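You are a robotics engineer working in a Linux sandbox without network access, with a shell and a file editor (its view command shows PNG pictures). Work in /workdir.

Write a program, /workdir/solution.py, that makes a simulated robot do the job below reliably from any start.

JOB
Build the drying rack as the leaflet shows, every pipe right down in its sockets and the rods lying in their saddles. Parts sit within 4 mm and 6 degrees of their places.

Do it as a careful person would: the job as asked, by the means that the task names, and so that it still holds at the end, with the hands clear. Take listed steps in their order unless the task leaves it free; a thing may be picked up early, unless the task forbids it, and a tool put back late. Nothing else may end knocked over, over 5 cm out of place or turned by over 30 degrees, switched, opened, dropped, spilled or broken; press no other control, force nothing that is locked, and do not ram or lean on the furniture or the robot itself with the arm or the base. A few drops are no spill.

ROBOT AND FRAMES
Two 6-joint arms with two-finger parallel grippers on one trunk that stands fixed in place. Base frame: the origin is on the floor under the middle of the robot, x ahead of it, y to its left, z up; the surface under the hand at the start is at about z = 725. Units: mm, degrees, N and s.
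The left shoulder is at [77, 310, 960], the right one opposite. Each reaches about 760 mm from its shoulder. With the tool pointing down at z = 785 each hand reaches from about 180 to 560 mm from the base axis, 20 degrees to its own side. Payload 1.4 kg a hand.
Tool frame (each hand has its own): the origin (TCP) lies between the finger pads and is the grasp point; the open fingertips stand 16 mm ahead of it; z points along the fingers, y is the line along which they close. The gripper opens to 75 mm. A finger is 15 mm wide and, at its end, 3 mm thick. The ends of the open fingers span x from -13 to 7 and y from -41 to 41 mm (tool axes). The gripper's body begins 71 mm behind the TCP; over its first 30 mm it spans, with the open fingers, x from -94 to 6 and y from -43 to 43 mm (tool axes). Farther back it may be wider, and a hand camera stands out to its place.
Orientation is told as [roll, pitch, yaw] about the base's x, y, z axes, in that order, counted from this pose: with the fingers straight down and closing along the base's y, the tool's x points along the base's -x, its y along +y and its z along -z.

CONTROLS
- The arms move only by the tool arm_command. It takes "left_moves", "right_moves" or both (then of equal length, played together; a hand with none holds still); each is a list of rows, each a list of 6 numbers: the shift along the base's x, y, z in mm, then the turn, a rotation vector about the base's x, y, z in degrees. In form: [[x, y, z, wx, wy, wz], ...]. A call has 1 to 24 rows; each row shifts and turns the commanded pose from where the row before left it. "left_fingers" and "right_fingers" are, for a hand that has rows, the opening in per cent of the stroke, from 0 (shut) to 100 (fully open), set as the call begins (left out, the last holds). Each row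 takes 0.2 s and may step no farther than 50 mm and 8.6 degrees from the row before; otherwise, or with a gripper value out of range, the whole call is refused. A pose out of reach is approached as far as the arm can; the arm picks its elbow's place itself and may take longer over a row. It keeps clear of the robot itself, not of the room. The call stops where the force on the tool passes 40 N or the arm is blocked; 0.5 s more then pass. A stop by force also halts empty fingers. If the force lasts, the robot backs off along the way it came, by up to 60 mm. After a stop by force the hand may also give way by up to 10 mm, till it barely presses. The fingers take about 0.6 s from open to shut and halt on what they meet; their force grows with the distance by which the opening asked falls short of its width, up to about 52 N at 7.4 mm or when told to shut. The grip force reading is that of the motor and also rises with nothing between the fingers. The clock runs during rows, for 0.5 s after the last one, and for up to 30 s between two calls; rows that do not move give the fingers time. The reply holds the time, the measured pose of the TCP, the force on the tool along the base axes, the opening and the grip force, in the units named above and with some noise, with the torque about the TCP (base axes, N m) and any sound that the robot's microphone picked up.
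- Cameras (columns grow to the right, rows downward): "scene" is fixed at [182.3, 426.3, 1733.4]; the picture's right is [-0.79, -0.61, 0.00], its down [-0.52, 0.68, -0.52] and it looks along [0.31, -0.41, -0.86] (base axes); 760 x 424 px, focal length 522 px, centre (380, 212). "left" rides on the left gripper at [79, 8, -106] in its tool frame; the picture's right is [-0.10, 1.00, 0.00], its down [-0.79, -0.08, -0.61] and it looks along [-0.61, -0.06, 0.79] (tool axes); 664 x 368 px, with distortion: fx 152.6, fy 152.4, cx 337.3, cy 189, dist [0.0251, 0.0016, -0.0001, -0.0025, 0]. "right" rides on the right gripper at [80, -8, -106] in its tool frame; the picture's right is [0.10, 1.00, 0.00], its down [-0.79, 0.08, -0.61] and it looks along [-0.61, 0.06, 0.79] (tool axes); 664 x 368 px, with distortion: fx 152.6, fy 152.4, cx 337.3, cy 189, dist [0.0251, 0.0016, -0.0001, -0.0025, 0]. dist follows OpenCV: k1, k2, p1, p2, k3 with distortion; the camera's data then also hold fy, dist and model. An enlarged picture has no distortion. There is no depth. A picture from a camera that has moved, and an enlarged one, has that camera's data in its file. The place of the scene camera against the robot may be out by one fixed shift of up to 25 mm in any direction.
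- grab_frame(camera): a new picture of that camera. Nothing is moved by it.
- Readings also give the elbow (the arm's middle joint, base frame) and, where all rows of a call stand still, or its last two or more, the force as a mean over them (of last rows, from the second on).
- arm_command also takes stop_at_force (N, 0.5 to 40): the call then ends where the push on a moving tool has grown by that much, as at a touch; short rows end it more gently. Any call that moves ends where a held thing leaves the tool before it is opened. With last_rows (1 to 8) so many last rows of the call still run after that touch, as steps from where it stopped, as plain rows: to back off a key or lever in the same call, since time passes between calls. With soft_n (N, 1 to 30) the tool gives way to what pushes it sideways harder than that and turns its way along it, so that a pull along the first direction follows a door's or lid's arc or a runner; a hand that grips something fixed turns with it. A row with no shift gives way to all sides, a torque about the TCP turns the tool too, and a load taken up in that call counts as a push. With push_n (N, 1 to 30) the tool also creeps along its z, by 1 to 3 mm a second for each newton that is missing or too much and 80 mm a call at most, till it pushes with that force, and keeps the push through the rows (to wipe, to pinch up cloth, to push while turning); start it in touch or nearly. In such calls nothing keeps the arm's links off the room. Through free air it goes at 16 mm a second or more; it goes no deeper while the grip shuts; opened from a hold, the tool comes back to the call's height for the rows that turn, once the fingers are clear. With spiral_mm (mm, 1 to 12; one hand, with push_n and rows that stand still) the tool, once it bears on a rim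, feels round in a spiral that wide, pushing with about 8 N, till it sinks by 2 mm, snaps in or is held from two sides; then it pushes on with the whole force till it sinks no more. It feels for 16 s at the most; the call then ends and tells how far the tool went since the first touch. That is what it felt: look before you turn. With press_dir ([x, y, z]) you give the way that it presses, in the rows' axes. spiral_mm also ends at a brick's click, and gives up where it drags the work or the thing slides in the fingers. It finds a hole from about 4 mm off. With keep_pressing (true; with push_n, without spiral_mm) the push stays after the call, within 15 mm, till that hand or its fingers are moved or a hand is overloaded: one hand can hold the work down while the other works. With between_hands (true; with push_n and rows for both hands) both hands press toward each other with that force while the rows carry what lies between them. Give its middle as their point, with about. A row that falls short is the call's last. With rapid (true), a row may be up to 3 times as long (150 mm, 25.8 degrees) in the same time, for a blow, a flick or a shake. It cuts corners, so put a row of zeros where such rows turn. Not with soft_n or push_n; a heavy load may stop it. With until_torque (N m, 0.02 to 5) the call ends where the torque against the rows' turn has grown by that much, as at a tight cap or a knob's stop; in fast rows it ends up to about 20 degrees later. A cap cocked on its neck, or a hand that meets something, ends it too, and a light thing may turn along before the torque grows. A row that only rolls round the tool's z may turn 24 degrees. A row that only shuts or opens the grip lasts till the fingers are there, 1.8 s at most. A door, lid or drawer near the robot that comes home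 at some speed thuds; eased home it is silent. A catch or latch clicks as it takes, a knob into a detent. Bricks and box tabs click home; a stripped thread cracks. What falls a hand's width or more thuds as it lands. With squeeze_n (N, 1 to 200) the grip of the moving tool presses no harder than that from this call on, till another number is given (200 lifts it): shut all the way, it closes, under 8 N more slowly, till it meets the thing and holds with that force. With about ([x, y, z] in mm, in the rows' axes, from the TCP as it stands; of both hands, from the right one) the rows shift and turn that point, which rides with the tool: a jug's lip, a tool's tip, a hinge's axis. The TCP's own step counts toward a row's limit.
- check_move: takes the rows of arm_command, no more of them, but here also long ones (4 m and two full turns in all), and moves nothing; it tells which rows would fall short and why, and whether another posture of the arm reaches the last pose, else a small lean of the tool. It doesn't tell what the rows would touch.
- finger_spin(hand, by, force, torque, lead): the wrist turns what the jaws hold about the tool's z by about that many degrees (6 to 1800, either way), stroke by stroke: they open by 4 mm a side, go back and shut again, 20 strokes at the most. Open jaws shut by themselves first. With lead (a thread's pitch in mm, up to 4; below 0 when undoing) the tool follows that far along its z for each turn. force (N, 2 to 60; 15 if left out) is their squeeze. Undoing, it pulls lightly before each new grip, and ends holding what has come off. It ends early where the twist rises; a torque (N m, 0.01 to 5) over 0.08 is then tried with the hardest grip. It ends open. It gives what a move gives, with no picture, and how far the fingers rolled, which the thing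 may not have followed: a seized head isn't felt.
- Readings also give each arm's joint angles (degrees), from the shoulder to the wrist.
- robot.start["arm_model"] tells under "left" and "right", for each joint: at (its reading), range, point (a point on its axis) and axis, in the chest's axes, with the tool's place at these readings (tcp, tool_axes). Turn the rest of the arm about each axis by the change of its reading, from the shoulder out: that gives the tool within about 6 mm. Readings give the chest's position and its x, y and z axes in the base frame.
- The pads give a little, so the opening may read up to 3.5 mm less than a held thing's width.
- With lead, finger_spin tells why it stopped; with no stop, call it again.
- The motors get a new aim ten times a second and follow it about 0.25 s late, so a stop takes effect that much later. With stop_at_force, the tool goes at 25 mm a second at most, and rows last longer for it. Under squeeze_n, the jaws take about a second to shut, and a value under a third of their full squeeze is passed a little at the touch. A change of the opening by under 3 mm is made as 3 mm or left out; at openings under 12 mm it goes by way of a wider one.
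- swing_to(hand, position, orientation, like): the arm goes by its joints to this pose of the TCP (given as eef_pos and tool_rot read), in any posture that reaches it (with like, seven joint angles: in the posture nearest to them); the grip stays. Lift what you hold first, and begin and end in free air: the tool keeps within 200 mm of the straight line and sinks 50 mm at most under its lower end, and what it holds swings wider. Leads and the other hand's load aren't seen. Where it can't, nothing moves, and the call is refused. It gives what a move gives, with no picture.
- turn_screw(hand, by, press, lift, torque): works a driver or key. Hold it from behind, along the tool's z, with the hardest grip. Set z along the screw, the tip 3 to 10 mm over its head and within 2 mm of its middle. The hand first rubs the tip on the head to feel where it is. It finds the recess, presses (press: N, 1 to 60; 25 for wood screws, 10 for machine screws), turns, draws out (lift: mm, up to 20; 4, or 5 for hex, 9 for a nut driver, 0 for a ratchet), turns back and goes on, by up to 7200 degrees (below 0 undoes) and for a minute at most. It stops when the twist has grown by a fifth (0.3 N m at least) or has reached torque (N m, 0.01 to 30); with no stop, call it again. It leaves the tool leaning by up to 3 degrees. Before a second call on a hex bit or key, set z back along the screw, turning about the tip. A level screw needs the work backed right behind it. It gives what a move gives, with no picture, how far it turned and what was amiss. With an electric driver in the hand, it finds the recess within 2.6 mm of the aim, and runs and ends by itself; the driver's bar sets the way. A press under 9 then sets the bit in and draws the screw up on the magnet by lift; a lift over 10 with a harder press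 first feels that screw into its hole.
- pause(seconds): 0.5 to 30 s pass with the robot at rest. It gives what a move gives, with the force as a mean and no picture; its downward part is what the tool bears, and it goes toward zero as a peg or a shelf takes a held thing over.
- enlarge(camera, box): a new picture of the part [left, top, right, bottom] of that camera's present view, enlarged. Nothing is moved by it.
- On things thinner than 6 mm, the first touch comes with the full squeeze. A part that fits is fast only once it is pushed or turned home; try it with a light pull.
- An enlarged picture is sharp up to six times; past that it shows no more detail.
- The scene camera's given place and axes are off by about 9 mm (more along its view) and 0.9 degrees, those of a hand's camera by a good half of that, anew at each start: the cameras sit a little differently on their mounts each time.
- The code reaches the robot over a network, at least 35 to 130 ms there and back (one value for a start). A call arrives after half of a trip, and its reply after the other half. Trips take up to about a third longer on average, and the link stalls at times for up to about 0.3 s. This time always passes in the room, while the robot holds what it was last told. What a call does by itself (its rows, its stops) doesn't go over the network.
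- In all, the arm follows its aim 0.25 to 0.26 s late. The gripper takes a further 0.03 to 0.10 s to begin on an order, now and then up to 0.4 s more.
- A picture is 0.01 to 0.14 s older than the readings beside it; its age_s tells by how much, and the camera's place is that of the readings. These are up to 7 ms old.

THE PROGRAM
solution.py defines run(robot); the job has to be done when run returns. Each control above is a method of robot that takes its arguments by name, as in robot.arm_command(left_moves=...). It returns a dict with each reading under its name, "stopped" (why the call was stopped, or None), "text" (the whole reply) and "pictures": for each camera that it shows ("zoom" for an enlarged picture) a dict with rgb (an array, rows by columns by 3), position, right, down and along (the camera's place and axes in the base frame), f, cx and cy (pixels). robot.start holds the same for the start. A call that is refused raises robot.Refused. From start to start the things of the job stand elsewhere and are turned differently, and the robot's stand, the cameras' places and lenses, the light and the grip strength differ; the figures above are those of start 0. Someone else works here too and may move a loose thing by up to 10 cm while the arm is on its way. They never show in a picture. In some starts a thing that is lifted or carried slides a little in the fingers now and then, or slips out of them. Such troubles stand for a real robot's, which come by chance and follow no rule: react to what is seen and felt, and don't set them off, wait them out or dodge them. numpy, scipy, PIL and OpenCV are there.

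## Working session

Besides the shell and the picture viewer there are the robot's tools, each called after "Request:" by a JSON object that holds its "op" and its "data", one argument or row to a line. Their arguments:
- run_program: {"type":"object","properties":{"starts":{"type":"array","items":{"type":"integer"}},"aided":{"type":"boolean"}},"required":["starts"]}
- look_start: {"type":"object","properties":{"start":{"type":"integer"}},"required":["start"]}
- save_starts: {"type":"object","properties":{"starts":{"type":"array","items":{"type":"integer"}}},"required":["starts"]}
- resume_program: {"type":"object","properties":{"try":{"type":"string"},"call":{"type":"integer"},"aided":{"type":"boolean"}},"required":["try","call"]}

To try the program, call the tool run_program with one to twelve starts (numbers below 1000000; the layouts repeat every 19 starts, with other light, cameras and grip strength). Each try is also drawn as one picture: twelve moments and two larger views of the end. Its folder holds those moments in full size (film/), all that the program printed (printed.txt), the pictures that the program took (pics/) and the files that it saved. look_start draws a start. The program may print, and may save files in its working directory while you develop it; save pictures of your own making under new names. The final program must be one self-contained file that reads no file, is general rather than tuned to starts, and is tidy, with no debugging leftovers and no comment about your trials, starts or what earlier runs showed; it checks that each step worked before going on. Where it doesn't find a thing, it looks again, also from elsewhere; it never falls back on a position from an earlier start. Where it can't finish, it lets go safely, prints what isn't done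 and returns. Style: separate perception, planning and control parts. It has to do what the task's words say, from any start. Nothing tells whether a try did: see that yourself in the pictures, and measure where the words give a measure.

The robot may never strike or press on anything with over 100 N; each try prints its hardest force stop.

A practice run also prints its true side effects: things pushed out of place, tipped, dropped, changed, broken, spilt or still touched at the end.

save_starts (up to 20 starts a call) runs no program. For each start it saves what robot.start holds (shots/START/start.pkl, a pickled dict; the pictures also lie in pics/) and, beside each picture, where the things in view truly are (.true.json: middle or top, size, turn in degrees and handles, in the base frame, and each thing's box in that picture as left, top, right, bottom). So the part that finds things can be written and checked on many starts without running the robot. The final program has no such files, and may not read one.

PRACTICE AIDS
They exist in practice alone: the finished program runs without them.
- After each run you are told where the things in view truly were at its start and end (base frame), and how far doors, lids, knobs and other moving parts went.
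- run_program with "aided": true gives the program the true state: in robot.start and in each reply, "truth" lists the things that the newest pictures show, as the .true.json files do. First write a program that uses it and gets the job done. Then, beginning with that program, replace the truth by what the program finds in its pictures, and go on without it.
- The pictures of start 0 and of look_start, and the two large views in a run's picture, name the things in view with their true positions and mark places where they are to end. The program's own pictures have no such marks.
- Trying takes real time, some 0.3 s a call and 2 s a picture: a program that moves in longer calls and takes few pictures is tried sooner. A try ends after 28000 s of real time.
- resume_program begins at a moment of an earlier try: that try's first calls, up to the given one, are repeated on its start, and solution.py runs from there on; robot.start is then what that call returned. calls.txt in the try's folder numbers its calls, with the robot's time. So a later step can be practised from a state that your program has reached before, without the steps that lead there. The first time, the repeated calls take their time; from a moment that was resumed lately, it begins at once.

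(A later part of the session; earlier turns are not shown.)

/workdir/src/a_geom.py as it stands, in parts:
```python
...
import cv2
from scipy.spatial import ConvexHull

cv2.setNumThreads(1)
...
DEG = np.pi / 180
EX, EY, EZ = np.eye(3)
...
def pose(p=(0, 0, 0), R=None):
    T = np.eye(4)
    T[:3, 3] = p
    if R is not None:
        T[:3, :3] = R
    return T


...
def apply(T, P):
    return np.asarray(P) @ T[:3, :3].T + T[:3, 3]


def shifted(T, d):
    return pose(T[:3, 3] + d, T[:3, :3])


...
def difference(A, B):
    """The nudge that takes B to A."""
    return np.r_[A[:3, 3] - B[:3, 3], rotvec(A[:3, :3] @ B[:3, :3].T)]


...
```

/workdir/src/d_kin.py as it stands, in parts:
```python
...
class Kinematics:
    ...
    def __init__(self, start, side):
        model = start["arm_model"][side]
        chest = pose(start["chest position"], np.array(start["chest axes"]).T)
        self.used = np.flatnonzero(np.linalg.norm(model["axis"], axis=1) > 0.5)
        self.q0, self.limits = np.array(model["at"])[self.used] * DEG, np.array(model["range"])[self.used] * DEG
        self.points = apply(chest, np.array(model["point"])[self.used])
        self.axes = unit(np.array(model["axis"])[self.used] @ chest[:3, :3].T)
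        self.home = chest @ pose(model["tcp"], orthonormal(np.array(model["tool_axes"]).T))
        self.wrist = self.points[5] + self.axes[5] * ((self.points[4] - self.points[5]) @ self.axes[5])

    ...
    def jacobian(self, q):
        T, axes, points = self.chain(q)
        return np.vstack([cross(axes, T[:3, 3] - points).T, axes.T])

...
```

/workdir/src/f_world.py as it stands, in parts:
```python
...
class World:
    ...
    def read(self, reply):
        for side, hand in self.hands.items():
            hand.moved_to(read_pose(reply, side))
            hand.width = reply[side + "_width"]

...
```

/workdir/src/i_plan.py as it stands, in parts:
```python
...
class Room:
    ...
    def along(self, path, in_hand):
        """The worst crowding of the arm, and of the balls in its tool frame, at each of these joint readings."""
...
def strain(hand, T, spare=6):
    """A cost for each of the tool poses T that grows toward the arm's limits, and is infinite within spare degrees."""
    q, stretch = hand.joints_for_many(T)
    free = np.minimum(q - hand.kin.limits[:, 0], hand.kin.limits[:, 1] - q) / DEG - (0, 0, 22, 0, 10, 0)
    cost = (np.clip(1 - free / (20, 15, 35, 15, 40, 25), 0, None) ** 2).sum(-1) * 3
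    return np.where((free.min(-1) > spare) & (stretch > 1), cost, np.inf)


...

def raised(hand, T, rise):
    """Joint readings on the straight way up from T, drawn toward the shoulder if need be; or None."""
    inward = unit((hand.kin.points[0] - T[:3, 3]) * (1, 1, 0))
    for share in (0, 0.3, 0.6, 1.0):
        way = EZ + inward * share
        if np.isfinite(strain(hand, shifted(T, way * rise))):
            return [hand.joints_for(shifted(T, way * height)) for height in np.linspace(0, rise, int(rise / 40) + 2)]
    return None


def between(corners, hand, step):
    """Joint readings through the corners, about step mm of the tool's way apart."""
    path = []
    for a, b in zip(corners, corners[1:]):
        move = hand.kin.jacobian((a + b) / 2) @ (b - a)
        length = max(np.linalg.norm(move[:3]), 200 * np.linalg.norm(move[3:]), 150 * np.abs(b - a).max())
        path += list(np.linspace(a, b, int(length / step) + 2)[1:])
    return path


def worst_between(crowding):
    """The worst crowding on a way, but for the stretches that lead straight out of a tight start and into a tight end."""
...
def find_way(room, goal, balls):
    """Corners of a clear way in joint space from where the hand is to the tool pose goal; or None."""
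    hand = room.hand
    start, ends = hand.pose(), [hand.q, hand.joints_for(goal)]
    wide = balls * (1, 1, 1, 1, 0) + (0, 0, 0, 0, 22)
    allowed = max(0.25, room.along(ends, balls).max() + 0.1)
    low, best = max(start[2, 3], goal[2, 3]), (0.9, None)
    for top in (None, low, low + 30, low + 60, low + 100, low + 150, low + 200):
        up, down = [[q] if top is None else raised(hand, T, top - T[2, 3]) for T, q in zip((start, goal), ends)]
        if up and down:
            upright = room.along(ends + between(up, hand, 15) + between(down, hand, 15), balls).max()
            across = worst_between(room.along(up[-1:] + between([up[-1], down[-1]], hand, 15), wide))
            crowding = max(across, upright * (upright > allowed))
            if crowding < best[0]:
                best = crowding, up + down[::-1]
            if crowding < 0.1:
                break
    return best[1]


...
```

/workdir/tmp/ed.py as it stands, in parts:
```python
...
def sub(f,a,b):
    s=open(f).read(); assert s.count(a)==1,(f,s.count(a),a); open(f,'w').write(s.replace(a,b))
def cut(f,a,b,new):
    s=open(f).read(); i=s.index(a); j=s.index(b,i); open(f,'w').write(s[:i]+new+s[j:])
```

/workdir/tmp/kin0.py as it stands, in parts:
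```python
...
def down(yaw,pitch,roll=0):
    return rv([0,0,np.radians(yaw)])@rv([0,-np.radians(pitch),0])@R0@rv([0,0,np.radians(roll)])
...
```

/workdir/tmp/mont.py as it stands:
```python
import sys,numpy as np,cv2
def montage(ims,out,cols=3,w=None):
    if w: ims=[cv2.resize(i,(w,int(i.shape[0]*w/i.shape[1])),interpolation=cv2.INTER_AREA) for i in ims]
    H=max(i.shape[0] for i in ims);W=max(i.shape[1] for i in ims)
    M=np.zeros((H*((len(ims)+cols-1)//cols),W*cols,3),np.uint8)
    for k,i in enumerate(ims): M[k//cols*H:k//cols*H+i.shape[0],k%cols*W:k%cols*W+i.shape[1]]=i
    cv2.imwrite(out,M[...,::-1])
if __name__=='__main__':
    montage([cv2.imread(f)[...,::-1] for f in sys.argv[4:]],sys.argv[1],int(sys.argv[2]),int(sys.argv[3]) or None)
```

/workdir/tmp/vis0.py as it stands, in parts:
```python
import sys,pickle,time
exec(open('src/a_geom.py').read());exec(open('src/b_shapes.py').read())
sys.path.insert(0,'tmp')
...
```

```bash
cd /workdir && cat src/k_job.py; cat tmp/dev.py tmp/st.py tmp/ed.py tmp/cap.py
```

```text
# ======================================================================================
# Skills: looking round, picking up and fitting parts, each with its checks.
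# ======================================================================================

class Failed(Exception):
    """A step did not work out."""


class Lost(Failed):
    """A part is not where it should be."""

    def __init__(self, part):
        super().__init__(f"a {part.kind.name} is not where it should be")
        self.point = part.pose()[:3, 3] * (1, 1, 0) + EZ * TABLE


def square(point, half):
    return np.array(point) + [(x, y, 0) for x in (-half, half) for y in (-half, half)]


class Worker:
    HOVER = 7.0
    ASIDES = [(0, 0), (0, 0), (2, 0), (-2, 0), (0, 2), (0, -2)]   # aims for one try after another at a mouth
    SPOTS = [np.array([x, y, TABLE]) for y in (110, -110, 330, -330, 530, -530) for x in (370, 580)]

    def __init__(self, robot):
        self.world = World(robot.start)
        self.eyes = Eyes(robot, self.world)
        self.finder = Finder(self.eyes)
        self.arms = {side: Arm(robot, hand) for side, hand in self.world.hands.items()}
        self.parked, self.calibrated, self.goal = set(), set(), None

    def other(self, arm):
        return self.arms["left" if arm.side == "right" else "right"]

    def go(self, arm, T, alone=True, **options):
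        """Travels to a tool pose by a clear way; if alone, the other arm makes room first."""
        if alone:
            self.park(self.other(arm))
        self.parked.discard(arm)
        balls, part = gripper_balls(options.get("opening", arm.hand.width), arm.side), self.world.held(arm.hand)
        if part:
            balls = np.vstack([balls, placed_balls(part.T, part.kind.balls)])
        corners = find_way(Room(self.world, arm.side), T, balls)
        if corners is None:
            raise Failed("no clear way")
        arm.travel(corners, **options)
        if np.linalg.norm(arm.hand.pose()[:3, 3] - T[:3, 3]) > 14:
            arm.travel([arm.hand.q, corners[-1]])
        if np.linalg.norm(arm.hand.pose()[:3, 3] - T[:3, 3]) > 25:
            raise Failed("the arm fell short")

    def park(self, arm):
        if arm not in self.parked:
            middle = self.world.base.pose()[:3, 3] if self.world.base else (470, 30, TABLE)
            focus = np.vstack([square(middle + EZ * z, half) for z in (0, 150) for half in (40, 120)])
            self.go(arm, rest_pose(self.world, arm.side, focus), alone=False)
            self.parked.add(arm)

    def go_to_view(self, arm, point, distance, before, opening=STROKE):
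        """Takes a hand's camera to where it sees a point, from another side than those in the list before."""
        self.park(self.other(arm))
        for T in views(Room(self.world, arm.side, floor=TABLE + 140), point, distance, before)[:4]:
            try:
                self.go(arm, T, opening=opening)
            except Failed:
                continue
            before.append(unit(point - arm.hand.camera.pose()[:3, 3]))
            return True
        return False

    def free_arm(self, point):
        """The empty-handed arm that is nearest to a point, ready for use."""
        arms = [arm for arm in self.arms.values() if not self.world.held(arm.hand)]
        arm = min(arms, key=lambda a: abs(a.kin.points[0, 1] - point[1]))
        self.calibrate(arm)
        return arm

    def calibrate(self, arm):
        """Learns how a hand and its camera truly stand, from its fingers and from the base."""
        seen, before = 0, []
        for opening in (STROKE, 35, 50, STROKE, 35):
            if arm not in self.calibrated and self.go_to_view(arm, self.world.base.pose()[:3, 3], 390, before, opening):
                fingers = self.eyes.see_fingers(arm.side)
                base, = self.eyes.look(arm.side, [self.world.base])
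                if base is False:
                    self.finder.scan(arm.side, square(self.world.base.pose()[:3, 3], 250))
                seen += bool(fingers and base)
                if seen == 2:
                    self.calibrated.add(arm)
        if arm not in self.calibrated:
            raise Failed(f"the {arm.side} hand's camera could not be calibrated")

    def find_base(self):
        middle = np.array([470, 30, TABLE])
        self.finder.scan("scene", square(middle, 300))
        if self.world.base is None:
            for arm in self.arms.values():
                self.park(arm)
            self.finder.scan("scene", square(middle, 300))
        for spot in self.SPOTS[:8]:
            arm = self.arms["left" if spot[1] > 0 else "right"]
            if self.world.base is None and self.go_to_view(arm, spot, 430, []):
                self.eyes.see_fingers(arm.side)
                self.finder.scan(arm.side, square(spot, 250))
        if self.world.base is None:
            raise Failed("the base was not found")

    def survey(self, near=None):
        """Looks round until every part has been seen from two sides. near is where one went missing."""
        world, thorough = self.world, near is not None
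        spots = sorted(self.SPOTS + [near], key=lambda p: np.linalg.norm((p - near)[:2])) if thorough else list(self.SPOTS)
        for spot in spots[:1] if thorough else [(470, y, TABLE) for y in (0, 400, -400)]:
            if world.lacking(1):
                self.finder.scan("scene", square(spot, 260), world.lacking(1), thorough)
        tried = {}
        while world.lacking(2):
            unsure = [b for b in world.loose() if len(b.seen_from) < 2 and len(tried.setdefault(b, [])) < 2]
            if not unsure and not spots or len(tried) > 40:
                break
            point, before = (unsure[0].pose()[:3, 3], tried[unsure[0]]) if unsure else (spots.pop(0), [])
            arm = self.free_arm(point)
            if self.go_to_view(arm, point, 400, before):
                self.finder.scan(arm.side, square(point, 190), world.lacking(2), thorough)
            else:
                before.append(EZ)
        for body in world.loose():
            if not body.seen_from or len(body.seen_from) < 2 and body.kind not in world.lacking(2):
                world.forget(body)
        world.mark_table()

    def see_part(self, arm, part):
        """Locates a part that is to be picked up; fails if it has gone or has moved too far for the plan to hold."""
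        before = part.pose()
        if self.eyes.look(arm.side, [part], margin=20) == [False]:
            self.world.forget(part)
            raise Lost(part)
        if np.linalg.norm(apply(part.pose(), part.kind.balls[:, :3]) - apply(before, part.kind.balls[:, :3]), axis=1).max() > 12:
            raise Failed(f"a {part.kind.name} has moved")

    def pick(self, arm, part, grip):
        """Takes hold of a part with the tool at the pose grip in its frame, and lifts it clear."""
        self.calibrate(arm)
        T = self.goal = part.pose() @ grip
        self.go(arm, shifted(T, way_out(T) * 50), opening=open_width(part.kind))
        arm.feel()
        for distance, speed in ((22, 50), (0, 40)):
            self.see_part(arm, part)
            T = part.pose() @ grip
            arm.follow(arm.line(shifted(T, way_out(T) * distance), speed), hold=2)
        arm.trim(T, np.diag(1 / np.array([3, 1.0, 3, 2 * DEG, 3 * DEG, 2 * DEG])) @ both(T[:3, :3].T), 5)
        arm.grip(0, rows=6)
        self.world.take_hold(arm.hand, part)
        self.check_hold(arm)
        arm.relax()
        arm.follow(arm.line(shifted(arm.hand.pose(), EZ * 35), 40), hold=2)
        self.check_hold(arm)
        self.eyes.look(arm.side, [part])

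    def check_hold(self, arm):
        """Fails if the jaws' opening shows that they do not hold the part that they should."""
        part = self.world.held(arm.hand)
        if part and not -4.5 < arm.hand.width - 2 * part.kind.radius < 2:
            self.world.forget(part)
            raise Lost(part)

    def watch(self, arm, joint, scene=False):
        """Locates the base, the carriers and the held part in a picture of where they meet."""
        self.check_hold(arm)
        bodies, points = [self.world.base] + joint.carriers + [joint.part], joint.surroundings()
        seen = self.eyes.look(arm.side, bodies, points)
        if scene and self.eyes.shown("scene", np.vstack([points, *[joint.mouths()] * 8])) > 0.4:
            seen = [a or b or a for a, b in zip(seen, self.eyes.look("scene", bodies, points))]
        if False in seen:
            raise Failed("a joint could not be seen")

    def insert(self, arm, place, T):
        """Sets the held part into its place, which it has with the tool at about T, and presses it home."""
        world, part = self.world, self.world.held(arm.hand)
        joint, self.goal = Joint(world, part, place), T
        place.home = inv(world.base.pose()) @ T @ part.T
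        self.go(arm, joint.tool(25))
        arm.feel()
        for aside in self.ASIDES:
            world.loosen(part, world.doubt(part) * 0.25)
            for carrier in joint.carriers:
                world.loosen(carrier, spread(0.4, 0.4))
            self.watch(arm, joint, scene=True)
            arm.follow(arm.line(joint.hover(self.HOVER, aside)[0], 30), hold=2)
            for _ in range(2):
                self.watch(arm, joint)
                T, weights, rate = joint.hover(self.HOVER, aside)
                far = np.linalg.norm(weights @ difference(T, arm.hand.pose())) > 6
                if far:
                    arm.follow(arm.line(T, 30), hold=2)
                miss = arm.trim(T, weights, 7)
                if miss < 2 and not far:
                    break
            if miss < 4 and self.lower(arm, joint, rate):
                return joint
            arm.relax()
            arm.follow(arm.line(shifted(arm.hand.pose(), EZ * (22 - joint.gaps()[:, 2].min())), 30), hold=2)
            if miss > 2:
                arm.feel()
        raise Failed(f"a {part.kind.name} did not go in")

    def lower(self, arm, joint, rate):
        """Lowers a hovering part, works it in and presses it home; tells whether it went all the way."""
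        depth = joint.place.depth
        arm.dip(rate * (joint.gaps()[:, 2].mean() + 7))
        for force, wiggle in ((3, list), (5, arm.shiver), (5, lambda: arm.rock(joint.sticking_point(), 3.5 * DEG))):
            if joint.in_line() and not joint.deeper_than(5.5):
                arm.press(force, joint.sticking_point(), wiggle())
        for reached, goal in ((5.5, depth - 7), (depth / 2 - 2, depth + 1)):
            if not joint.deeper_than(reached):
                return False
            if not joint.deeper_than(goal - 2):
                arm.follow(arm.line(joint.tool(-goal), 25))
        for wiggle in (list, arm.shiver):
            arm.press(6, joint.sticking_point(), wiggle())
            if joint.deeper_than(depth - 3):
                break
        arm.relax()
        self.watch(arm, joint)
        return joint.deeper_than(depth - 5) and not joint.deeper_than(depth + 7)

    def let_go(self, arm):
        """Opens the jaws and backs them off the part."""
        part = self.world.held(arm.hand)
        self.world.attach(part, None)
        arm.grip(open_width(part.kind))
        T = arm.hand.pose()
        arm.follow(arm.line(shifted(T, way_out(T) * 50), 50), hold=2)

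    def set_down(self, arm):
        """Lays the held part on a free spot of the table."""
        part = self.world.held(arm.hand)
        T = self.goal = resting_place(self.world, part)
        if T is None:
            raise Failed(f"there is no room to put a {part.kind.name} down")
        self.go(arm, shifted(T, EZ * 30))
        arm.feel()
        arm.follow(arm.line(shifted(T, -EZ * 3), 20), hold=2)
        arm.relax()
        self.let_go(arm)
        self.world.loosen(part, self.world.doubt(part))

    def back_off(self, arm):
        """Takes a hand that was interrupted at work up and away from what is near it."""
        arm.relax()
        part, T = self.world.held(arm.hand), arm.hand.pose()
        if not part and arm.hand.width < 28:
            arm.grip(35)
        up = shifted(T, (EZ if part else way_out(T)) * 45)
        if T[2, 3] < 1040 and np.isfinite(strain(arm.hand, up, 0)):
            arm.follow(arm.line(up, 40), hold=2)


# ======================================================================================
# The job: the leaflet's steps in their order.
# ======================================================================================

class Job:
    MISHAPS = 20

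    def __init__(self, robot):
        self.worker = Worker(robot)
        self.world, self.eyes, self.arms = self.worker.world, self.worker.eyes, self.worker.arms
        self.target, self.tries, self.surveyed = None, 0, False

    def holding_arm(self):
        return next((arm for arm in self.arms.values() if self.world.held(arm.hand)), None)

    def fetch(self, step):
        """Picks up a part for a place of this step."""
        move = next_move(self.world, step)
        if move is None:
            if step[0].kind in self.world.lacking(1):
                self.worker.survey(self.world.base.pose()[:3, 3])
            raise Failed(f"no {step[0].kind.name} can be brought to its place")
        self.target, self.tries = move.place, 0
        self.worker.pick(self.arms[move.side], move.part, move.grip)

    def fit(self, arm, step):
        """Fits the held part into the place meant for it, else into another of the step; or lays it down for a new grip."""
        worker, world, part = self.worker, self.world, self.world.held(arm.hand)
        self.tries += 1
        for place in sorted(step, key=lambda place: place is not self.target):
            found = place.part is None and place.kind is part.kind and held_at(world, part, world.base.pose() @ place.T)
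            if found and self.tries <= 3:
                seat = worker.insert(arm, place, found[1]).seat()
                worker.let_go(arm)
                world.seat(part, place, seat)
                return self.verify(arm, place)
        worker.set_down(arm)

    def seen_seated(self, name, places):
        """Tells for each place whether a camera sees its part in it; None where it cannot tell."""
        parts = [place.part for place in places]
        points = np.vstack([apply(part.pose(), part.shape.corners) for part in parts])
        if name == "scene" and self.eyes.shown(name, points) < 0.4:
            return [None] * len(places)
        seen = self.eyes.look(name, [self.world.base] + parts, points)[1:]
        return [found and place.holds(place.part.T) for found, place in zip(seen, places)]

    def verify(self, arm, place):
        """Checks that a part sits in its place, from up to three sides; empties the place if it does not."""
        part, before = place.part, []
        verdicts = self.seen_seated(arm.side, [place])
        if True not in verdicts:
            verdicts += self.seen_seated("scene", [place])
        for _ in range(2):
            if True not in verdicts and self.worker.go_to_view(arm, part.pose()[:3, 3], 330, before):
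                verdicts += self.seen_seated(arm.side, [place])
        if True not in verdicts and verdicts.count(False) > 1:
            if place.holds(part.T):
                self.world.forget(part)
                raise Lost(part)
            self.world.attach(part, None)
            raise Failed(f"a {part.kind.name} does not sit right")

    def inspect(self):
        """Looks over all that has been built."""
        places = [place for place in self.world.places() if place.part]
        middle = self.world.base.pose()[:3, 3] + EZ * 80
        arm = self.worker.free_arm(middle)
        if self.worker.go_to_view(arm, middle, 400, []):
            self.worker.finder.scan(arm.side, square(middle, 200))
            for place, seated in zip(places, self.seen_seated(arm.side, places) if places else []):
                if seated is False:
                    self.verify(arm, place)

    def recover(self, trouble):
        """Backs the hands off and finds out how things stand."""
        worker = self.worker
        if worker.goal is not None and not isinstance(trouble, Lost):
            self.world.bad_poses.append(worker.goal)
        worker.goal = None
        for arm in self.arms.values():
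            if arm not in worker.parked:
                try:
                    worker.check_hold(arm)
                except Lost as loss:
                    trouble = loss
                worker.back_off(arm)
        if self.surveyed and isinstance(trouble, Lost):
            worker.survey(trouble.point)
        if self.surveyed and self.tries:
            self.inspect()

    def build(self):
        if not self.surveyed:
            self.worker.find_base()
            self.worker.survey()
            self.surveyed = True
        for _ in range(3 * len(self.world.places())):
            step, arm = self.world.present_step(), self.holding_arm()
            if step is None:
                return self.inspect()
            if arm:
                self.fit(arm, step)
            else:
                self.fetch(step)

    def finish(self):
        """Empties the hands, takes them clear, and tells what is not done."""
        for arm in self.arms.values():
            for action in (self.worker.set_down, self.worker.park):
                try:
                    if action == self.worker.park or self.world.held(arm.hand):
                        action(arm)
                except (Failed, Stopped) as trouble:
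                    print(f"The {arm.side} arm could not finish: {trouble}.")
        missing = collections.Counter(place.kind.name for place in self.world.places() if place.part is None)
        print("Not fitted: " + ", ".join(f"{n} x {name}" for name, n in missing.items()) if missing else "The rack is built.")

    def run(self):
        trouble = None
        for _ in range(self.MISHAPS):
            try:
                if trouble:
                    self.recover(trouble)
                self.build()
                break
            except (Failed, Stopped) as error:
                trouble = error
                print(f"Trouble: {trouble}.")
        self.finish()


def run(robot):
    Job(robot).run()


# ---------------- development wrappers ----------------
import pickle, os as _os, resource as _res, time as _time, traceback as _tb, builtins as _bi
np.set_printoptions(precision=1,suppress=True,linewidth=250)
U6=np.r_[1,1,1,DEG,DEG,DEG]
_LOG=open('log.txt','w');_W=[None];_PICS=[];_N=[0];_CALL=[0,0.]
def log(*a): _bi.print(f'[{_CALL[0]} {_CALL[1]:.0f}s]',*a,file=_LOG,flush=True)
_NP=[0]
def print(*a):
    log('PRINT',*a);_NP[0]+=1
    if _NP[0]<4 or not str(a[0]).startswith('Trouble'): _bi.print(f'[{_CALL[0]}]',*a)
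def _name(w,b): return b.kind.name+'#%d'%w.nodes.index(b) if b.kind else 'base' if b is w.base else 'fingers' if isinstance(b.parent,Hand) else 'block' if b is w.block else 'trial'
def _flush():
    while _PICS:
        p=_PICS.pop(); cv2.imwrite(f'v{p.n:03d}.jpg',p.im[...,::-1],[cv2.IMWRITE_JPEG_QUALITY,80])
def _wrap(cls,name,before=None,after=None):
    f=getattr(cls,name)
    def g(self,*a,**k):
        if before: before(self,*a,**k)
        r=f(self,*a,**k)
        if after: after(r,self,*a,**k)
        return r
    setattr(cls,name,g)
def _taken(p,self,*a,**k): _flush();_N[0]+=1;p.n=_N[0];p.im=p.rgb.copy();_PICS.append(p)
_wrap(Eyes,'take',None,_taken)
def _fitted(f,self,picture,body,doubt=None):
    nm=_name(self.world,body)
    if nm=='trial' or f.count==0: return
    C=self.world.cameras[picture.name].pose(); d=both(C[:3,:3])@difference(f.T,f.guess)/U6
    log(f'   v{picture.n} {picture.name[0]} f{picture.f:.0f} {nm}{"?" if doubt is not None else ""} s{f.score:.2f} w{f.weakest:.2f} n{f.count} sh{f.share:.2f} z{np.linalg.norm(f.z):.1f} d{d}')
    if doubt is None:
        for u in picture.project(f.samples(f.guess,spacing=12)[0]+f.guess[:3,3]): cv2.circle(picture.im,(int(u[0]*8),int(u[1]*8)),5,(255,255,0),-1,cv2.LINE_AA,3)
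_wrap(Eyes,'fit',None,_fitted)
def _acc(self,f,body):
    for u in f.picture.project(f.samples(f.T,spacing=7)[0]+f.T[:3,3]): cv2.circle(f.picture.im,(int(u[0]*8),int(u[1]*8)),5,(255,0,255),-1,cv2.LINE_AA,3)
    if not body.seen_from: log(f'   v{f.picture.n} NEW',_name(self.world,body),f's{f.score:.2f} w{f.weakest:.2f}',(self.world.cameras[f.picture.name].pose()@f.T)[:3,3])
_wrap(Eyes,'accept',_acc)
_wrap(World,'forget',lambda w,b:log('   FORGET',_name(w,b),b.pose()[:3,3]) if b.kind or b.seen_from else None)
_wrap(Worker,'survey',lambda s,*a:log('SURVEY',a),lambda r,s,*a:log('SURVEYED',[(_name(s.world,b),len(b.seen_from),*b.pose()[:3,3].round().astype(int).tolist()) for b in s.world.things],'ends',s.world.right_end,s.world.back_end))
_lean=lambda T:round(np.degrees(np.arccos(-T[2,2])))
_wrap(Worker,'pick',lambda s,arm,part,T:log('PICK',arm.side,_name(s.world,part),part.pose()[:3,3],'lean',_lean(part.pose()@T),'grip',inv(T)[:3,3],'seated' if part.parent else ''),lambda r,s,arm,part,T:log('  picked w',arm.hand.width,part.T[:3,3]))
_wrap(Worker,'insert',lambda s,arm,place,T:log('INSERT',arm.side,place.kind.name,place.T[:3,3],(s.world.base.pose()@place.T)[:3,3]))
_wrap(Worker,'lower',lambda s,arm,j,rate:log('  LOWER lean',_lean(arm.hand.pose()),j.gaps().ravel(),j.part.T[:3,3]),lambda r,s,arm,j,rate:log('  ->',r,j.gaps().ravel(),arm.reply[arm.side+'_force']))
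_wrap(Arm,'trim',lambda s,T,W,*a:setattr(s,'_m',(np.linalg.norm(W@difference(T,s.hand.pose())),_CALL[0])),lambda r,s,T,W,*a:log(f'  trim {s._m[0]:.1f} -> {np.linalg.norm(W@difference(T,s.hand.pose())):.1f} in',_CALL[0]-s._m[1]))
_wrap(Arm,'pulse',lambda s,step:setattr(s,'_q',s.hand.q.copy()),lambda r,s,step:log('      pulse',np.array2string(step/DEG,precision=2),np.array2string((s.hand.q-s._q)/DEG,precision=2),s.hand.pose()[:3,3],s.reply[s.side+'_force']))
_MOT=[]
_wrap(Arm,'take',None,lambda r,s,reply:_MOT.append(np.r_[_CALL[0],s.side=='left',s.aim,s.hand.q,reply[s.side+'_force'],reply[s.side+'_torque'],reply.get(s.side+'_mean force',[np.nan]*3)]))
_wrap(Arm,'dip',None,lambda r,s,a:log('  dipped',s.hand.pose()[:3,3],s.reply[s.side+'_force']))
_wrap(Job,'recover',lambda s,t:log('RECOVER',repr(t),''.join(_tb.format_tb(t.__traceback__)[-4:]).replace('\n',' ')[-500:]))
class _Robot:
    def __init__(self,r): self._r=r;self.start=r.start;self.Refused=r.Refused
    def __getattr__(self,n):
        def f(**k):
            if _CALL[1]>globals().get('CAP',3000) or _os.path.exists('/workdir/tmp/STOP'): raise KeyError('cap')
            r=getattr(self._r,n)(**k);_CALL[0]+=1;_CALL[1]=r.get('time_s',_CALL[1])
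            for l in r['text'].split('\n'):
                if l and n=='arm_command' and not l.startswith(('time_s','left_','right_','chest','left joints allow','right joints allow')): log('TEXT',l[:200])
            if r.get('stopped'): log('STOPPED',r['text'][:400].replace('\n',' '))
            elif 'sound' in r['text'] or 'hear' in r['text']: log('SOUND',[l for l in r['text'].split('\n') if 'sound' in l or 'hear' in l])
            return r
        return f

def _known():
    g={k:v for k,v in globals().items() if isinstance(v,(type,Kind,Shape)) and not k.startswith('_') and getattr(v,'__module__',__name__)==__name__}
    for k in ('LONG','SHORT','TEE','ELBOW','ROD'):
        g[k+'.shape']=globals()[k].shape
    g['cradle']=ROD.rests[0].holder;g['robot']=_W[0];g['way_out']=way_out
    return g
class _P(pickle.Pickler):
    def persistent_id(self,o):
        if isinstance(o,np.ndarray) and o.dtype==np.uint8 and o.ndim==3: return 'rgb %d %d'%o.shape[:2]
        return self.ids.get(id(o))
class _U(pickle.Unpickler):
    def persistent_load(self,k): return np.zeros((*map(int,k.split()[1:]),3),np.uint8) if k.startswith('rgb ') else _known()[k]
_JOB=[None]
def _save(*a,**k):
    with open(f's{_CALL[0]}.pkl','wb') as f:
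        p=_P(f);p.ids={id(v):k for k,v in _known().items()};p.dump((_JOB[0],_CALL,_N))
def _load(path):
    job,c,n=_U(open(path,'rb')).load();_CALL[:]=c;_N[:]=n;_JOB[0]=job
    return job
_wrap(Job,'__init__',lambda s,r:_JOB.__setitem__(0,s))
_wrap(Job,'fetch',_save);_wrap(Job,'fit',_save)
_wrap(Arm,'press',None,lambda r,s,F,p,w=():log('  pressed',F,len(w),s.hand.pose()[:3,3],s.reply[s.side+'_force']))
_wrap(Arm,'feel',lambda s:setattr(s,'_a',s.aim-s.hand.q),lambda r,s:log('  felt',np.array2string(s.friction/DEG,precision=2)))
_wrap(Job,'seen_seated',None,lambda r,s,n,pl:log('  SEATED',n,r,*[(difference(p.part.T,p.home)/U6)[:5] for p in pl[-2:]]))
_wrap(Worker,'set_down',lambda s,a:log('SETDOWN'))
_run=run;_T0=_time.time()
def run(robot):
    _W[0]=_Robot(robot)
    try:
        if 'RESUME' in globals(): globals().get('experiment',lambda j:j.run())(_load('/workdir/runs/'+RESUME))
        else: _run(_W[0])
    except Exception:
        log(_tb.format_exc());_bi.print(_tb.format_exc()[-150:])
    finally:
        np.save('mot.npy',np.array(_MOT));_flush();log('END cpu',round(_time.process_time()),'MB',_res.getrusage(0).ru_maxrss//1024,'real',round(_time.time()-_T0))
import sys,os
os.chdir('/tmp')
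import glob
for _f in sorted(glob.glob('/workdir/src/[a-y]_*.py')): exec(compile(open(_f).read(),_f,'exec'))
_src=open('/workdir/tmp/dev.py').read()
import pickle,time
np.set_printoptions(precision=2,suppress=True,linewidth=200)
U6=np.r_[1,1,1,DEG,DEG,DEG]
_W=[None]
exec(_src[_src.index('def _known'):_src.index('_JOB=[None]')])
class _U2(_U):
    def find_class(self,m,n): return globals()[n] if m in('solution','__main__','program') and n in globals() else super().find_class(m,n)
def load(p): return _U2(open('/workdir/runs/'+p,'rb')).load()[0]
import os; os.chdir('/workdir')
def sub(f,a,b):
    s=open(f).read(); assert s.count(a)==1,(f,s.count(a),a); open(f,'w').write(s.replace(a,b))
def cut(f,a,b,new):
    s=open(f).read(); i=s.index(a); j=s.index(b,i); open(f,'w').write(s[:i]+new+s[j:])
CAP=2400
```

```bash
cd /workdir && cp -r src bak/src7 && cat tmp/dig.sh tmp/ins.py; for d in runs/021_start*; do echo == $d; grep -a "PRINT" $d/log.txt | cut -c1-110 | head -8; done
```

```text
#!/bin/bash
# dig.sh RUN from to : log without fits/pulses
awk -v a=${2:-0} -v b=${3:-99999} '{n=substr($1,2)+0} n>=a&&n<=b' /workdir/runs/$1/log.txt | grep -vE "${4:-^\[[0-9]+ [0-9]+s\]    v[0-9]+ [lrs] |pulse|felt|trim|dipped|pressed}" | sed -E 's/ +/ /g' | cut -c1-${W:-170}
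import sys,re,glob
for f in sorted(glob.glob(f'/workdir/runs/{sys.argv[1]}*/log.txt')):
    out='';cur=None
    for l in open(f):
        if not l.startswith('['): continue
        l=re.sub(' +',' ',l.strip());n=l.split()[0][1:]
        if ' INSERT ' in l:
            cur=sys.argv[2] in l
            if cur: out+='\n '+n+' '+' '.join(l.split()[3:5])+':'
        elif ' PICK ' in l:
            cur=False
            if 'seated' in l: out+='\n STAGED'
        elif cur and 'LOWER' in l: out+=' L'+l.split()[4]+' '
        elif cur and 'pressed' in l: w=l.split();out+={'0':'p','10':'s','16':'r'}[w[4]]+w[3]
        elif cur and '] -> ' in l:
            g=[float(x) for x in re.search(r'-> \w+ \[([^\]]*)\]',l).group(1).split()]
            out+=' '+l.split()[3][0]+str([round(x) for x in g[2::3]]).replace(' ','')
        elif cur and 'SEATED' in l: out+=' '+l.split()[4][1]
        elif cur and ('thud' in l and 'TEXT' in l or 'PRINT' in l): out+=' !'+l[l.index(']')+7:][-25:]
    print(f.split('/')[3][-3:],out)
== runs/021_start190
[59 182s] PRINT Trouble: a long pipe is not where it should be.
[504 891s] PRINT Trouble: no clear way.
[649 1094s] PRINT Trouble: a short pipe did not go in.
[788 1307s] PRINT Trouble: a short pipe did not go in.
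[833 1392s] PRINT Trouble: no clear way.
[834 1395s] PRINT Trouble: no clear way.
[835 1397s] PRINT Trouble: no clear way.
[836 1398s] PRINT Trouble: no clear way.
== runs/021_start191
[582 1018s] PRINT Trouble: a elbow rail does not sit right.
[623 1090s] PRINT Trouble: a elbow rail does not sit right.
[660 1150s] PRINT Trouble: a elbow rail does not sit right.
[696 1205s] PRINT Trouble: a elbow rail does not sit right.
[738 1276s] PRINT Trouble: a elbow rail does not sit right.
[777 1343s] PRINT Trouble: a elbow rail does not sit right.
[788 1359s] PRINT Trouble: a short pipe does not sit right.
[798 1373s] PRINT Trouble: a short pipe does not sit right.
== runs/021_start194
[41 118s] PRINT Trouble: stopped in row 10 (left hand): the held thing left the tool; the commanded pose is no
[153 298s] PRINT Trouble: no long pipe can be brought to its place.
[158 305s] PRINT Trouble: no long pipe can be brought to its place.
[162 310s] PRINT Trouble: no long pipe can be brought to its place.
[167 318s] PRINT Trouble: no long pipe can be brought to its place.
[172 325s] PRINT Trouble: no long pipe can be brought to its place.
[177 334s] PRINT Trouble: no long pipe can be brought to its place.
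[182 342s] PRINT Trouble: no long pipe can be brought to its place.
== runs/021_start196
[211 421s] PRINT Trouble: a tee rail is not where it should be.
[433 780s] PRINT Trouble: no clear way.
[457 825s] PRINT Trouble: no clear way.
[458 826s] PRINT Trouble: no clear way.
[459 828s] PRINT Trouble: no clear way.
[460 829s] PRINT Trouble: no clear way.
[461 831s] PRINT Trouble: no clear way.
[462 832s] PRINT Trouble: no clear way.
== runs/021_start197
[59 125s] PRINT Trouble: a long pipe is not where it should be.
[156 297s] PRINT Trouble: a long pipe is not where it should be.
[157 298s] PRINT Trouble: no long pipe can be brought to its place.
[158 303s] PRINT Trouble: no long pipe can be brought to its place.
[159 307s] PRINT Trouble: no long pipe can be brought to its place.
[160 312s] PRINT Trouble: no long pipe can be brought to its place.
[161 316s] PRINT Trouble: no long pipe can be brought to its place.
[162 320s] PRINT Trouble: no long pipe can be brought to its place.
== runs/021_start198
[192 346s] PRINT Trouble: stopped in row 13 (left hand): the held thing left the tool; the commanded pose is n
[314 722s] PRINT Trouble: no tee rail can be brought to its place.
[357 875s] PRINT Trouble: no tee rail can be brought to its place.
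[398 1013s] PRINT Trouble: no tee rail can be brought to its place.
[439 1180s] PRINT Trouble: no tee rail can be brought to its place.
[480 1339s] PRINT Trouble: no tee rail can be brought to its place.
[526 1511s] PRINT Trouble: no tee rail can be brought to its place.
[567 1634s] PRINT Trouble: no tee rail can be brought to its place.
== runs/021_start199
[606 1017s] PRINT Trouble: a elbow rail does not sit right.
[711 1188s] PRINT Trouble: a elbow rail does not sit right.
[763 1271s] PRINT Trouble: a elbow rail does not sit right.
[787 1314s] PRINT Trouble: a joint could not be seen.
[805 1346s] PRINT Trouble: a short pipe does not sit right.
[815 1362s] PRINT Trouble: a short pipe does not sit right.
[875 1562s] PRINT Trouble: no short pipe can be brought to its place.
[918 1694s] PRINT Trouble: no short pipe can be brought to its place.
== runs/021_start201
[54 134s] PRINT Trouble: stopped in row 3 (left hand): the arm was blocked; the commanded pose is now the meas
[80 194s] PRINT Trouble: stopped in row 5 (left hand): the arm was blocked; the commanded pose is now the meas
[449 811s] PRINT Trouble: no clear way.
[451 814s] PRINT Trouble: no clear way.
[452 816s] PRINT Trouble: no clear way.
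[453 818s] PRINT Trouble: no clear way.
[791 1362s] PRINT The rack is built.
== runs/021_start203
[648 1064s] PRINT The rack is built.
== runs/021_start204
[311 560s] PRINT Trouble: a short pipe is not where it should be.
[336 622s] PRINT Trouble: a short pipe is not where it should be.
[365 687s] PRINT Trouble: no clear way.
[501 915s] PRINT Trouble: no clear way.
[609 1100s] PRINT Trouble: no clear way.
[642 1161s] PRINT Trouble: no clear way.
[645 1166s] PRINT Trouble: no clear way.
[686 1238s] PRINT The rack is built.
== runs/021_start206
[224 400s] PRINT Trouble: a tee rail is not where it should be.
[268 479s] PRINT Trouble: a rod has moved.
[799 1295s] PRINT Trouble: stopped in row 3 (right hand): the arm was blocked; the commanded pose is now the m
[826 1349s] PRINT Trouble: stopped in row 5 (right hand): the arm was blocked; the commanded pose is now the m
[856 1409s] PRINT Trouble: stopped in row 3 (right hand): the arm was blocked; the commanded pose is now the m
[886 1488s] PRINT Trouble: no clear way.
[888 1492s] PRINT Trouble: no clear way.
[890 1496s] PRINT Trouble: no clear way.
== runs/021_start207
[64 139s] PRINT Trouble: a long pipe is not where it should be.
[133 249s] PRINT Trouble: no long pipe can be brought to its place.
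[138 258s] PRINT Trouble: no long pipe can be brought to its place.
[142 264s] PRINT Trouble: no long pipe can be brought to its place.
[147 273s] PRINT Trouble: no long pipe can be brought to its place.
[152 282s] PRINT Trouble: no long pipe can be brought to its place.
[157 292s] PRINT Trouble: no long pipe can be brought to its place.
[162 300s] PRINT Trouble: no long pipe can be brought to its place.
```

```bash
cd /workdir && cat /tmp/a.py; cat tmp/lib.py; cat tmp/t8.py; ls runs | tr '\n' ' '; du -sh runs; df -h /workdir | tail -1
```

```text
exec(open('/workdir/tmp/st.py').read())
import glob
def dbg(w,side,T,balls):
    room=Room(w,side);hand=room.hand
    start, ends = hand.pose(), [hand.q, hand.joints_for(T)]
    wide = balls * (1, 1, 1, 1, 0) + (0, 0, 0, 0, 22)
    print(' from',start[:3,3],hand.q/DEG,'to',T[:3,3],ends[1]/DEG,room.along(ends,balls));low=max(start[2,3],T[2,3])
    for top in (None, low, low + 30, low + 60, low + 100, low + 150, low + 200):
        up, down = [[q] if top is None else raised(hand, X, top - X[2, 3]) for X, q in zip((start, T), ends)]
        if not(up and down): print('   ',top,'none',bool(up),bool(down));continue
        print('   ',top,'up',room.along(ends + between(up, hand, 15) + between(down, hand, 15), balls).max().round(2),'across',room.along(up[-1:] + between([up[-1], down[-1]], hand, 15), wide).round(1))
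for r,c in (('196',433),('201',449),('204',365),('204',609),('204',501)):
    cs=sorted(int(f.split('/s')[-1][:-4]) for f in glob.glob(f'/workdir/runs/021_start{r}/s*.pkl'));c=max(x for x in cs if x<=c)
    job=load(f'021_start{r}/s{c}.pkl');w=job.world;arm=job.holding_arm();print(r,c,arm and arm.side,[a.side for a in job.worker.parked])
    if arm:
        part=w.held(arm.hand);pl=job.target;f=held_at(w,part,w.base.pose()@pl.T);pl.home=inv(w.base.pose())@f[1]@part.T
        dbg(w,arm.side,Joint(w,part,pl).tool(25),np.vstack([gripper_balls(arm.hand.width,arm.side),placed_balls(part.T,part.kind.balls)]))
import sys,pickle,time,glob,os
for _f in sorted(glob.glob('/workdir/src/[a-y]_*.py')): exec(compile(open(_f).read(),_f,'exec'))
sys.path.insert(0,'/workdir/tmp')
from mont import montage
from scipy.optimize import least_squares
np.set_printoptions(precision=2,suppress=True,linewidth=200)
U6=np.r_[1,1,1,DEG,DEG,DEG]
def drawfit(F,T=None,z=1,im=None,col=(255,0,255),spacing=5):
    T=F.T if T is None else T
    if im is None: im=cv2.resize(F.picture.rgb,None,fx=z,fy=z,interpolation=cv2.INTER_CUBIC)
    P=F.samples(T,spacing=spacing)[0]
    for u in (F.picture.project(P+T[:3,3])+.5)*z-.5: cv2.circle(im,(int(u[0]*8),int(u[1]*8)),4,col,-1,cv2.LINE_AA,3)
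    return im
exec(open('/workdir/tmp/truth.py').read())
from lib import *
for n in map(int,sys.argv[1:]):
    st=pickle.load(open(f'/workdir/shots/{n}/start.pkl','rb'));w=World(st);fill_world(w,load_truth(n));w.mark_table()
    for s,h in w.hands.items(): h.q=np.array([50 if s=='left' else -50,10,90,60,90,0])*DEG*(-1,1,1,1,1,1)
    out=f'{n}:';t=time.time();last=None
    while w.present_step():
        st=w.present_step();m=next_move(w,st)
        if st is not last: out+=' |';last=st
        if m is None: out+=' NONE';break
        out+=f' {"*" if m.part.parent else ""}{m.side[0]}{m.cost:.1f}'
        h=w.hands[m.side];q=h.q;h.q=h.joints_for(m.part.pose()@m.grip);w.take_hold(h,m.part);h.q=q
        f=held_at(w,m.part,w.base.pose()@m.place.T)
        if not f: out+='!'
        if n%5==0 and m.place is st[0]:
            t1=time.time();r=resting_place(w,m.part);out+=f'[{r[:2,3].round() if r is not None else None} {time.time()-t1:.0f}s]'
        w.seat(m.part,m.place,w.base.pose()@m.place.T)
    print(out,'%.0fs'%(time.time()-t),flush=True)
002_start9 003_start9 004_start13 004_start9 005_start9 006_start9 007_start13 007_start9 008_start9 009_start13 009_start9 010_start13 010_start9 011_start0 011_start1 011_start11 011_start12 011_start16 011_start17 011_start2 011_start3 011_start4 011_start5 011_start6 011_start7 012_start1 012_start2 012_start3 012_start9 013_start1 013_start2 013_start3 013_start9 014_start2 015_start1 015_start2 015_start3 015_start9 016_start14 016_start2 016_start3 016_start9 017_start3 018_start1 018_start14 018_start2 018_start3 018_start9 019_start2 020_start193 020_start205 021_start190 021_start191 021_start194 021_start196 021_start197 021_start198 021_start199 021_start201 021_start203 021_start204 021_start206 021_start207 2.2G	runs
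/dev/vda        252G  3.7G   78G   5% /
```

```bash
cd /workdir && cat > /tmp/e.py <<'EOF'
exec(open('/workdir/tmp/ed.py').read())
sub('src/a_geom.py','from scipy.spatial import ConvexHull\n','from scipy.optimize import lsq_linear\nfrom scipy.spatial import ConvexHull\n')
sub('src/d_kin.py','''        self.points = apply(chest''','''        self.usable = self.limits + np.outer((0, 0, 22, 0, 10, 0), (DEG, -DEG))   # not stretched out, not folded up
        self.points = apply(chest''')
sub('src/i_plan.py','''    free = np.minimum(q - hand.kin.limits[:, 0], hand.kin.limits[:, 1] - q) / DEG - (0, 0, 22, 0, 10, 0)
''','''    free = np.minimum(q - hand.kin.usable[:, 0], hand.kin.usable[:, 1] - q) / DEG
''')
cut('src/i_plan.py','def raised(','def between(','''def raised(hand, q, rise):
    """Joint readings on the way straight up from q; where a joint nears its limit, the tool turns or is drawn in."""
    low, high = np.minimum(hand.kin.usable[:, 0] + 4 * DEG, q), np.maximum(hand.kin.usable[:, 1] - 4 * DEG, q)
    start, path, weights = hand.pose(q), [q], np.diag([0.5, 0.5, 1, 40, 40, 40])
    for height in np.linspace(0, rise, int(np.ceil(rise / 25)) + 1)[1:]:
        for _ in range(2):
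            miss = weights @ difference(shifted(start, EZ * height), hand.pose(q))
            q = q + lsq_linear(weights @ hand.kin.jacobian(q + hand.offsets), miss, (low - q, high - q), "bvls").x
        path.append(q)
    return path


''')
cut('src/i_plan.py','''        up, down = [[q] if top is None''','''    return best[1]''','''        up, down = [[q] if top is None else raised(hand, q, top - T[2, 3]) for T, q in zip((start, goal), ends)]
        upright = room.along(ends + between(up, hand, 15) + between(down, hand, 15), balls).max()
        across = worst_between(room.along(up[-1:] + between([up[-1], down[-1]], hand, 15), wide))
        crowding = max(across, upright * (upright > allowed))
        if crowding < best[0]:
            best = crowding, up + down[::-1]
        if crowding < 0.1:
            break
''')
EOF
python3 /tmp/e.py; sed -i 's/raised(hand, X, top/raised(hand, q, top/' /tmp/a.py; python3 /tmp/a.py 2>&1 | cut -c1-200
```

```text
196 433 left ['right']
Traceback (most recent call last):
  File "/tmp/a.py", line 16, in <module>
    part=w.held(arm.hand);pl=job.target;f=held_at(w,part,w.base.pose()@pl.T);pl.home=inv(w.base.pose())@f[1]@part.T
                                          ~~~~~~~^^^^^^^^^^^^^^^^^^^^^^^^^^^
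  File "/workdir/src/i_plan.py", line 181, in held_at
    found = best_grip([Station(Room(world, part.parent.side, other_arm=False), part.kind, T, inv(part.T))])
                       ~~~~~~~^^^^^^^^^^^^^^^^^^^^^^^^^^^^^^^^^^^^^^^^^^^^^^^^^^^^^^^^^^^^^^^^^^^^^^^^^^^
  File "/workdir/src/i_plan.py", line 101, in __init__
    self.costs = strain(room.hand, self.tools, self.spare) + (lean / (50 * DEG)) ** 2 + 2 * self.tools[..., 2, 1] ** 2
                 ~~~~~~^^^^^^^^^^^^^^^^^^^^^^^^^^^^^^^^^^^
  File "/workdir/src/i_plan.py", line 70, in strain
    free = np.minimum(q - hand.kin.usable[:, 0], hand.kin.usable[:, 1] - q) / DEG
                          ^^^^^^^^^^^^^^^
AttributeError: 'Kinematics' object has no attribute 'usable'
```

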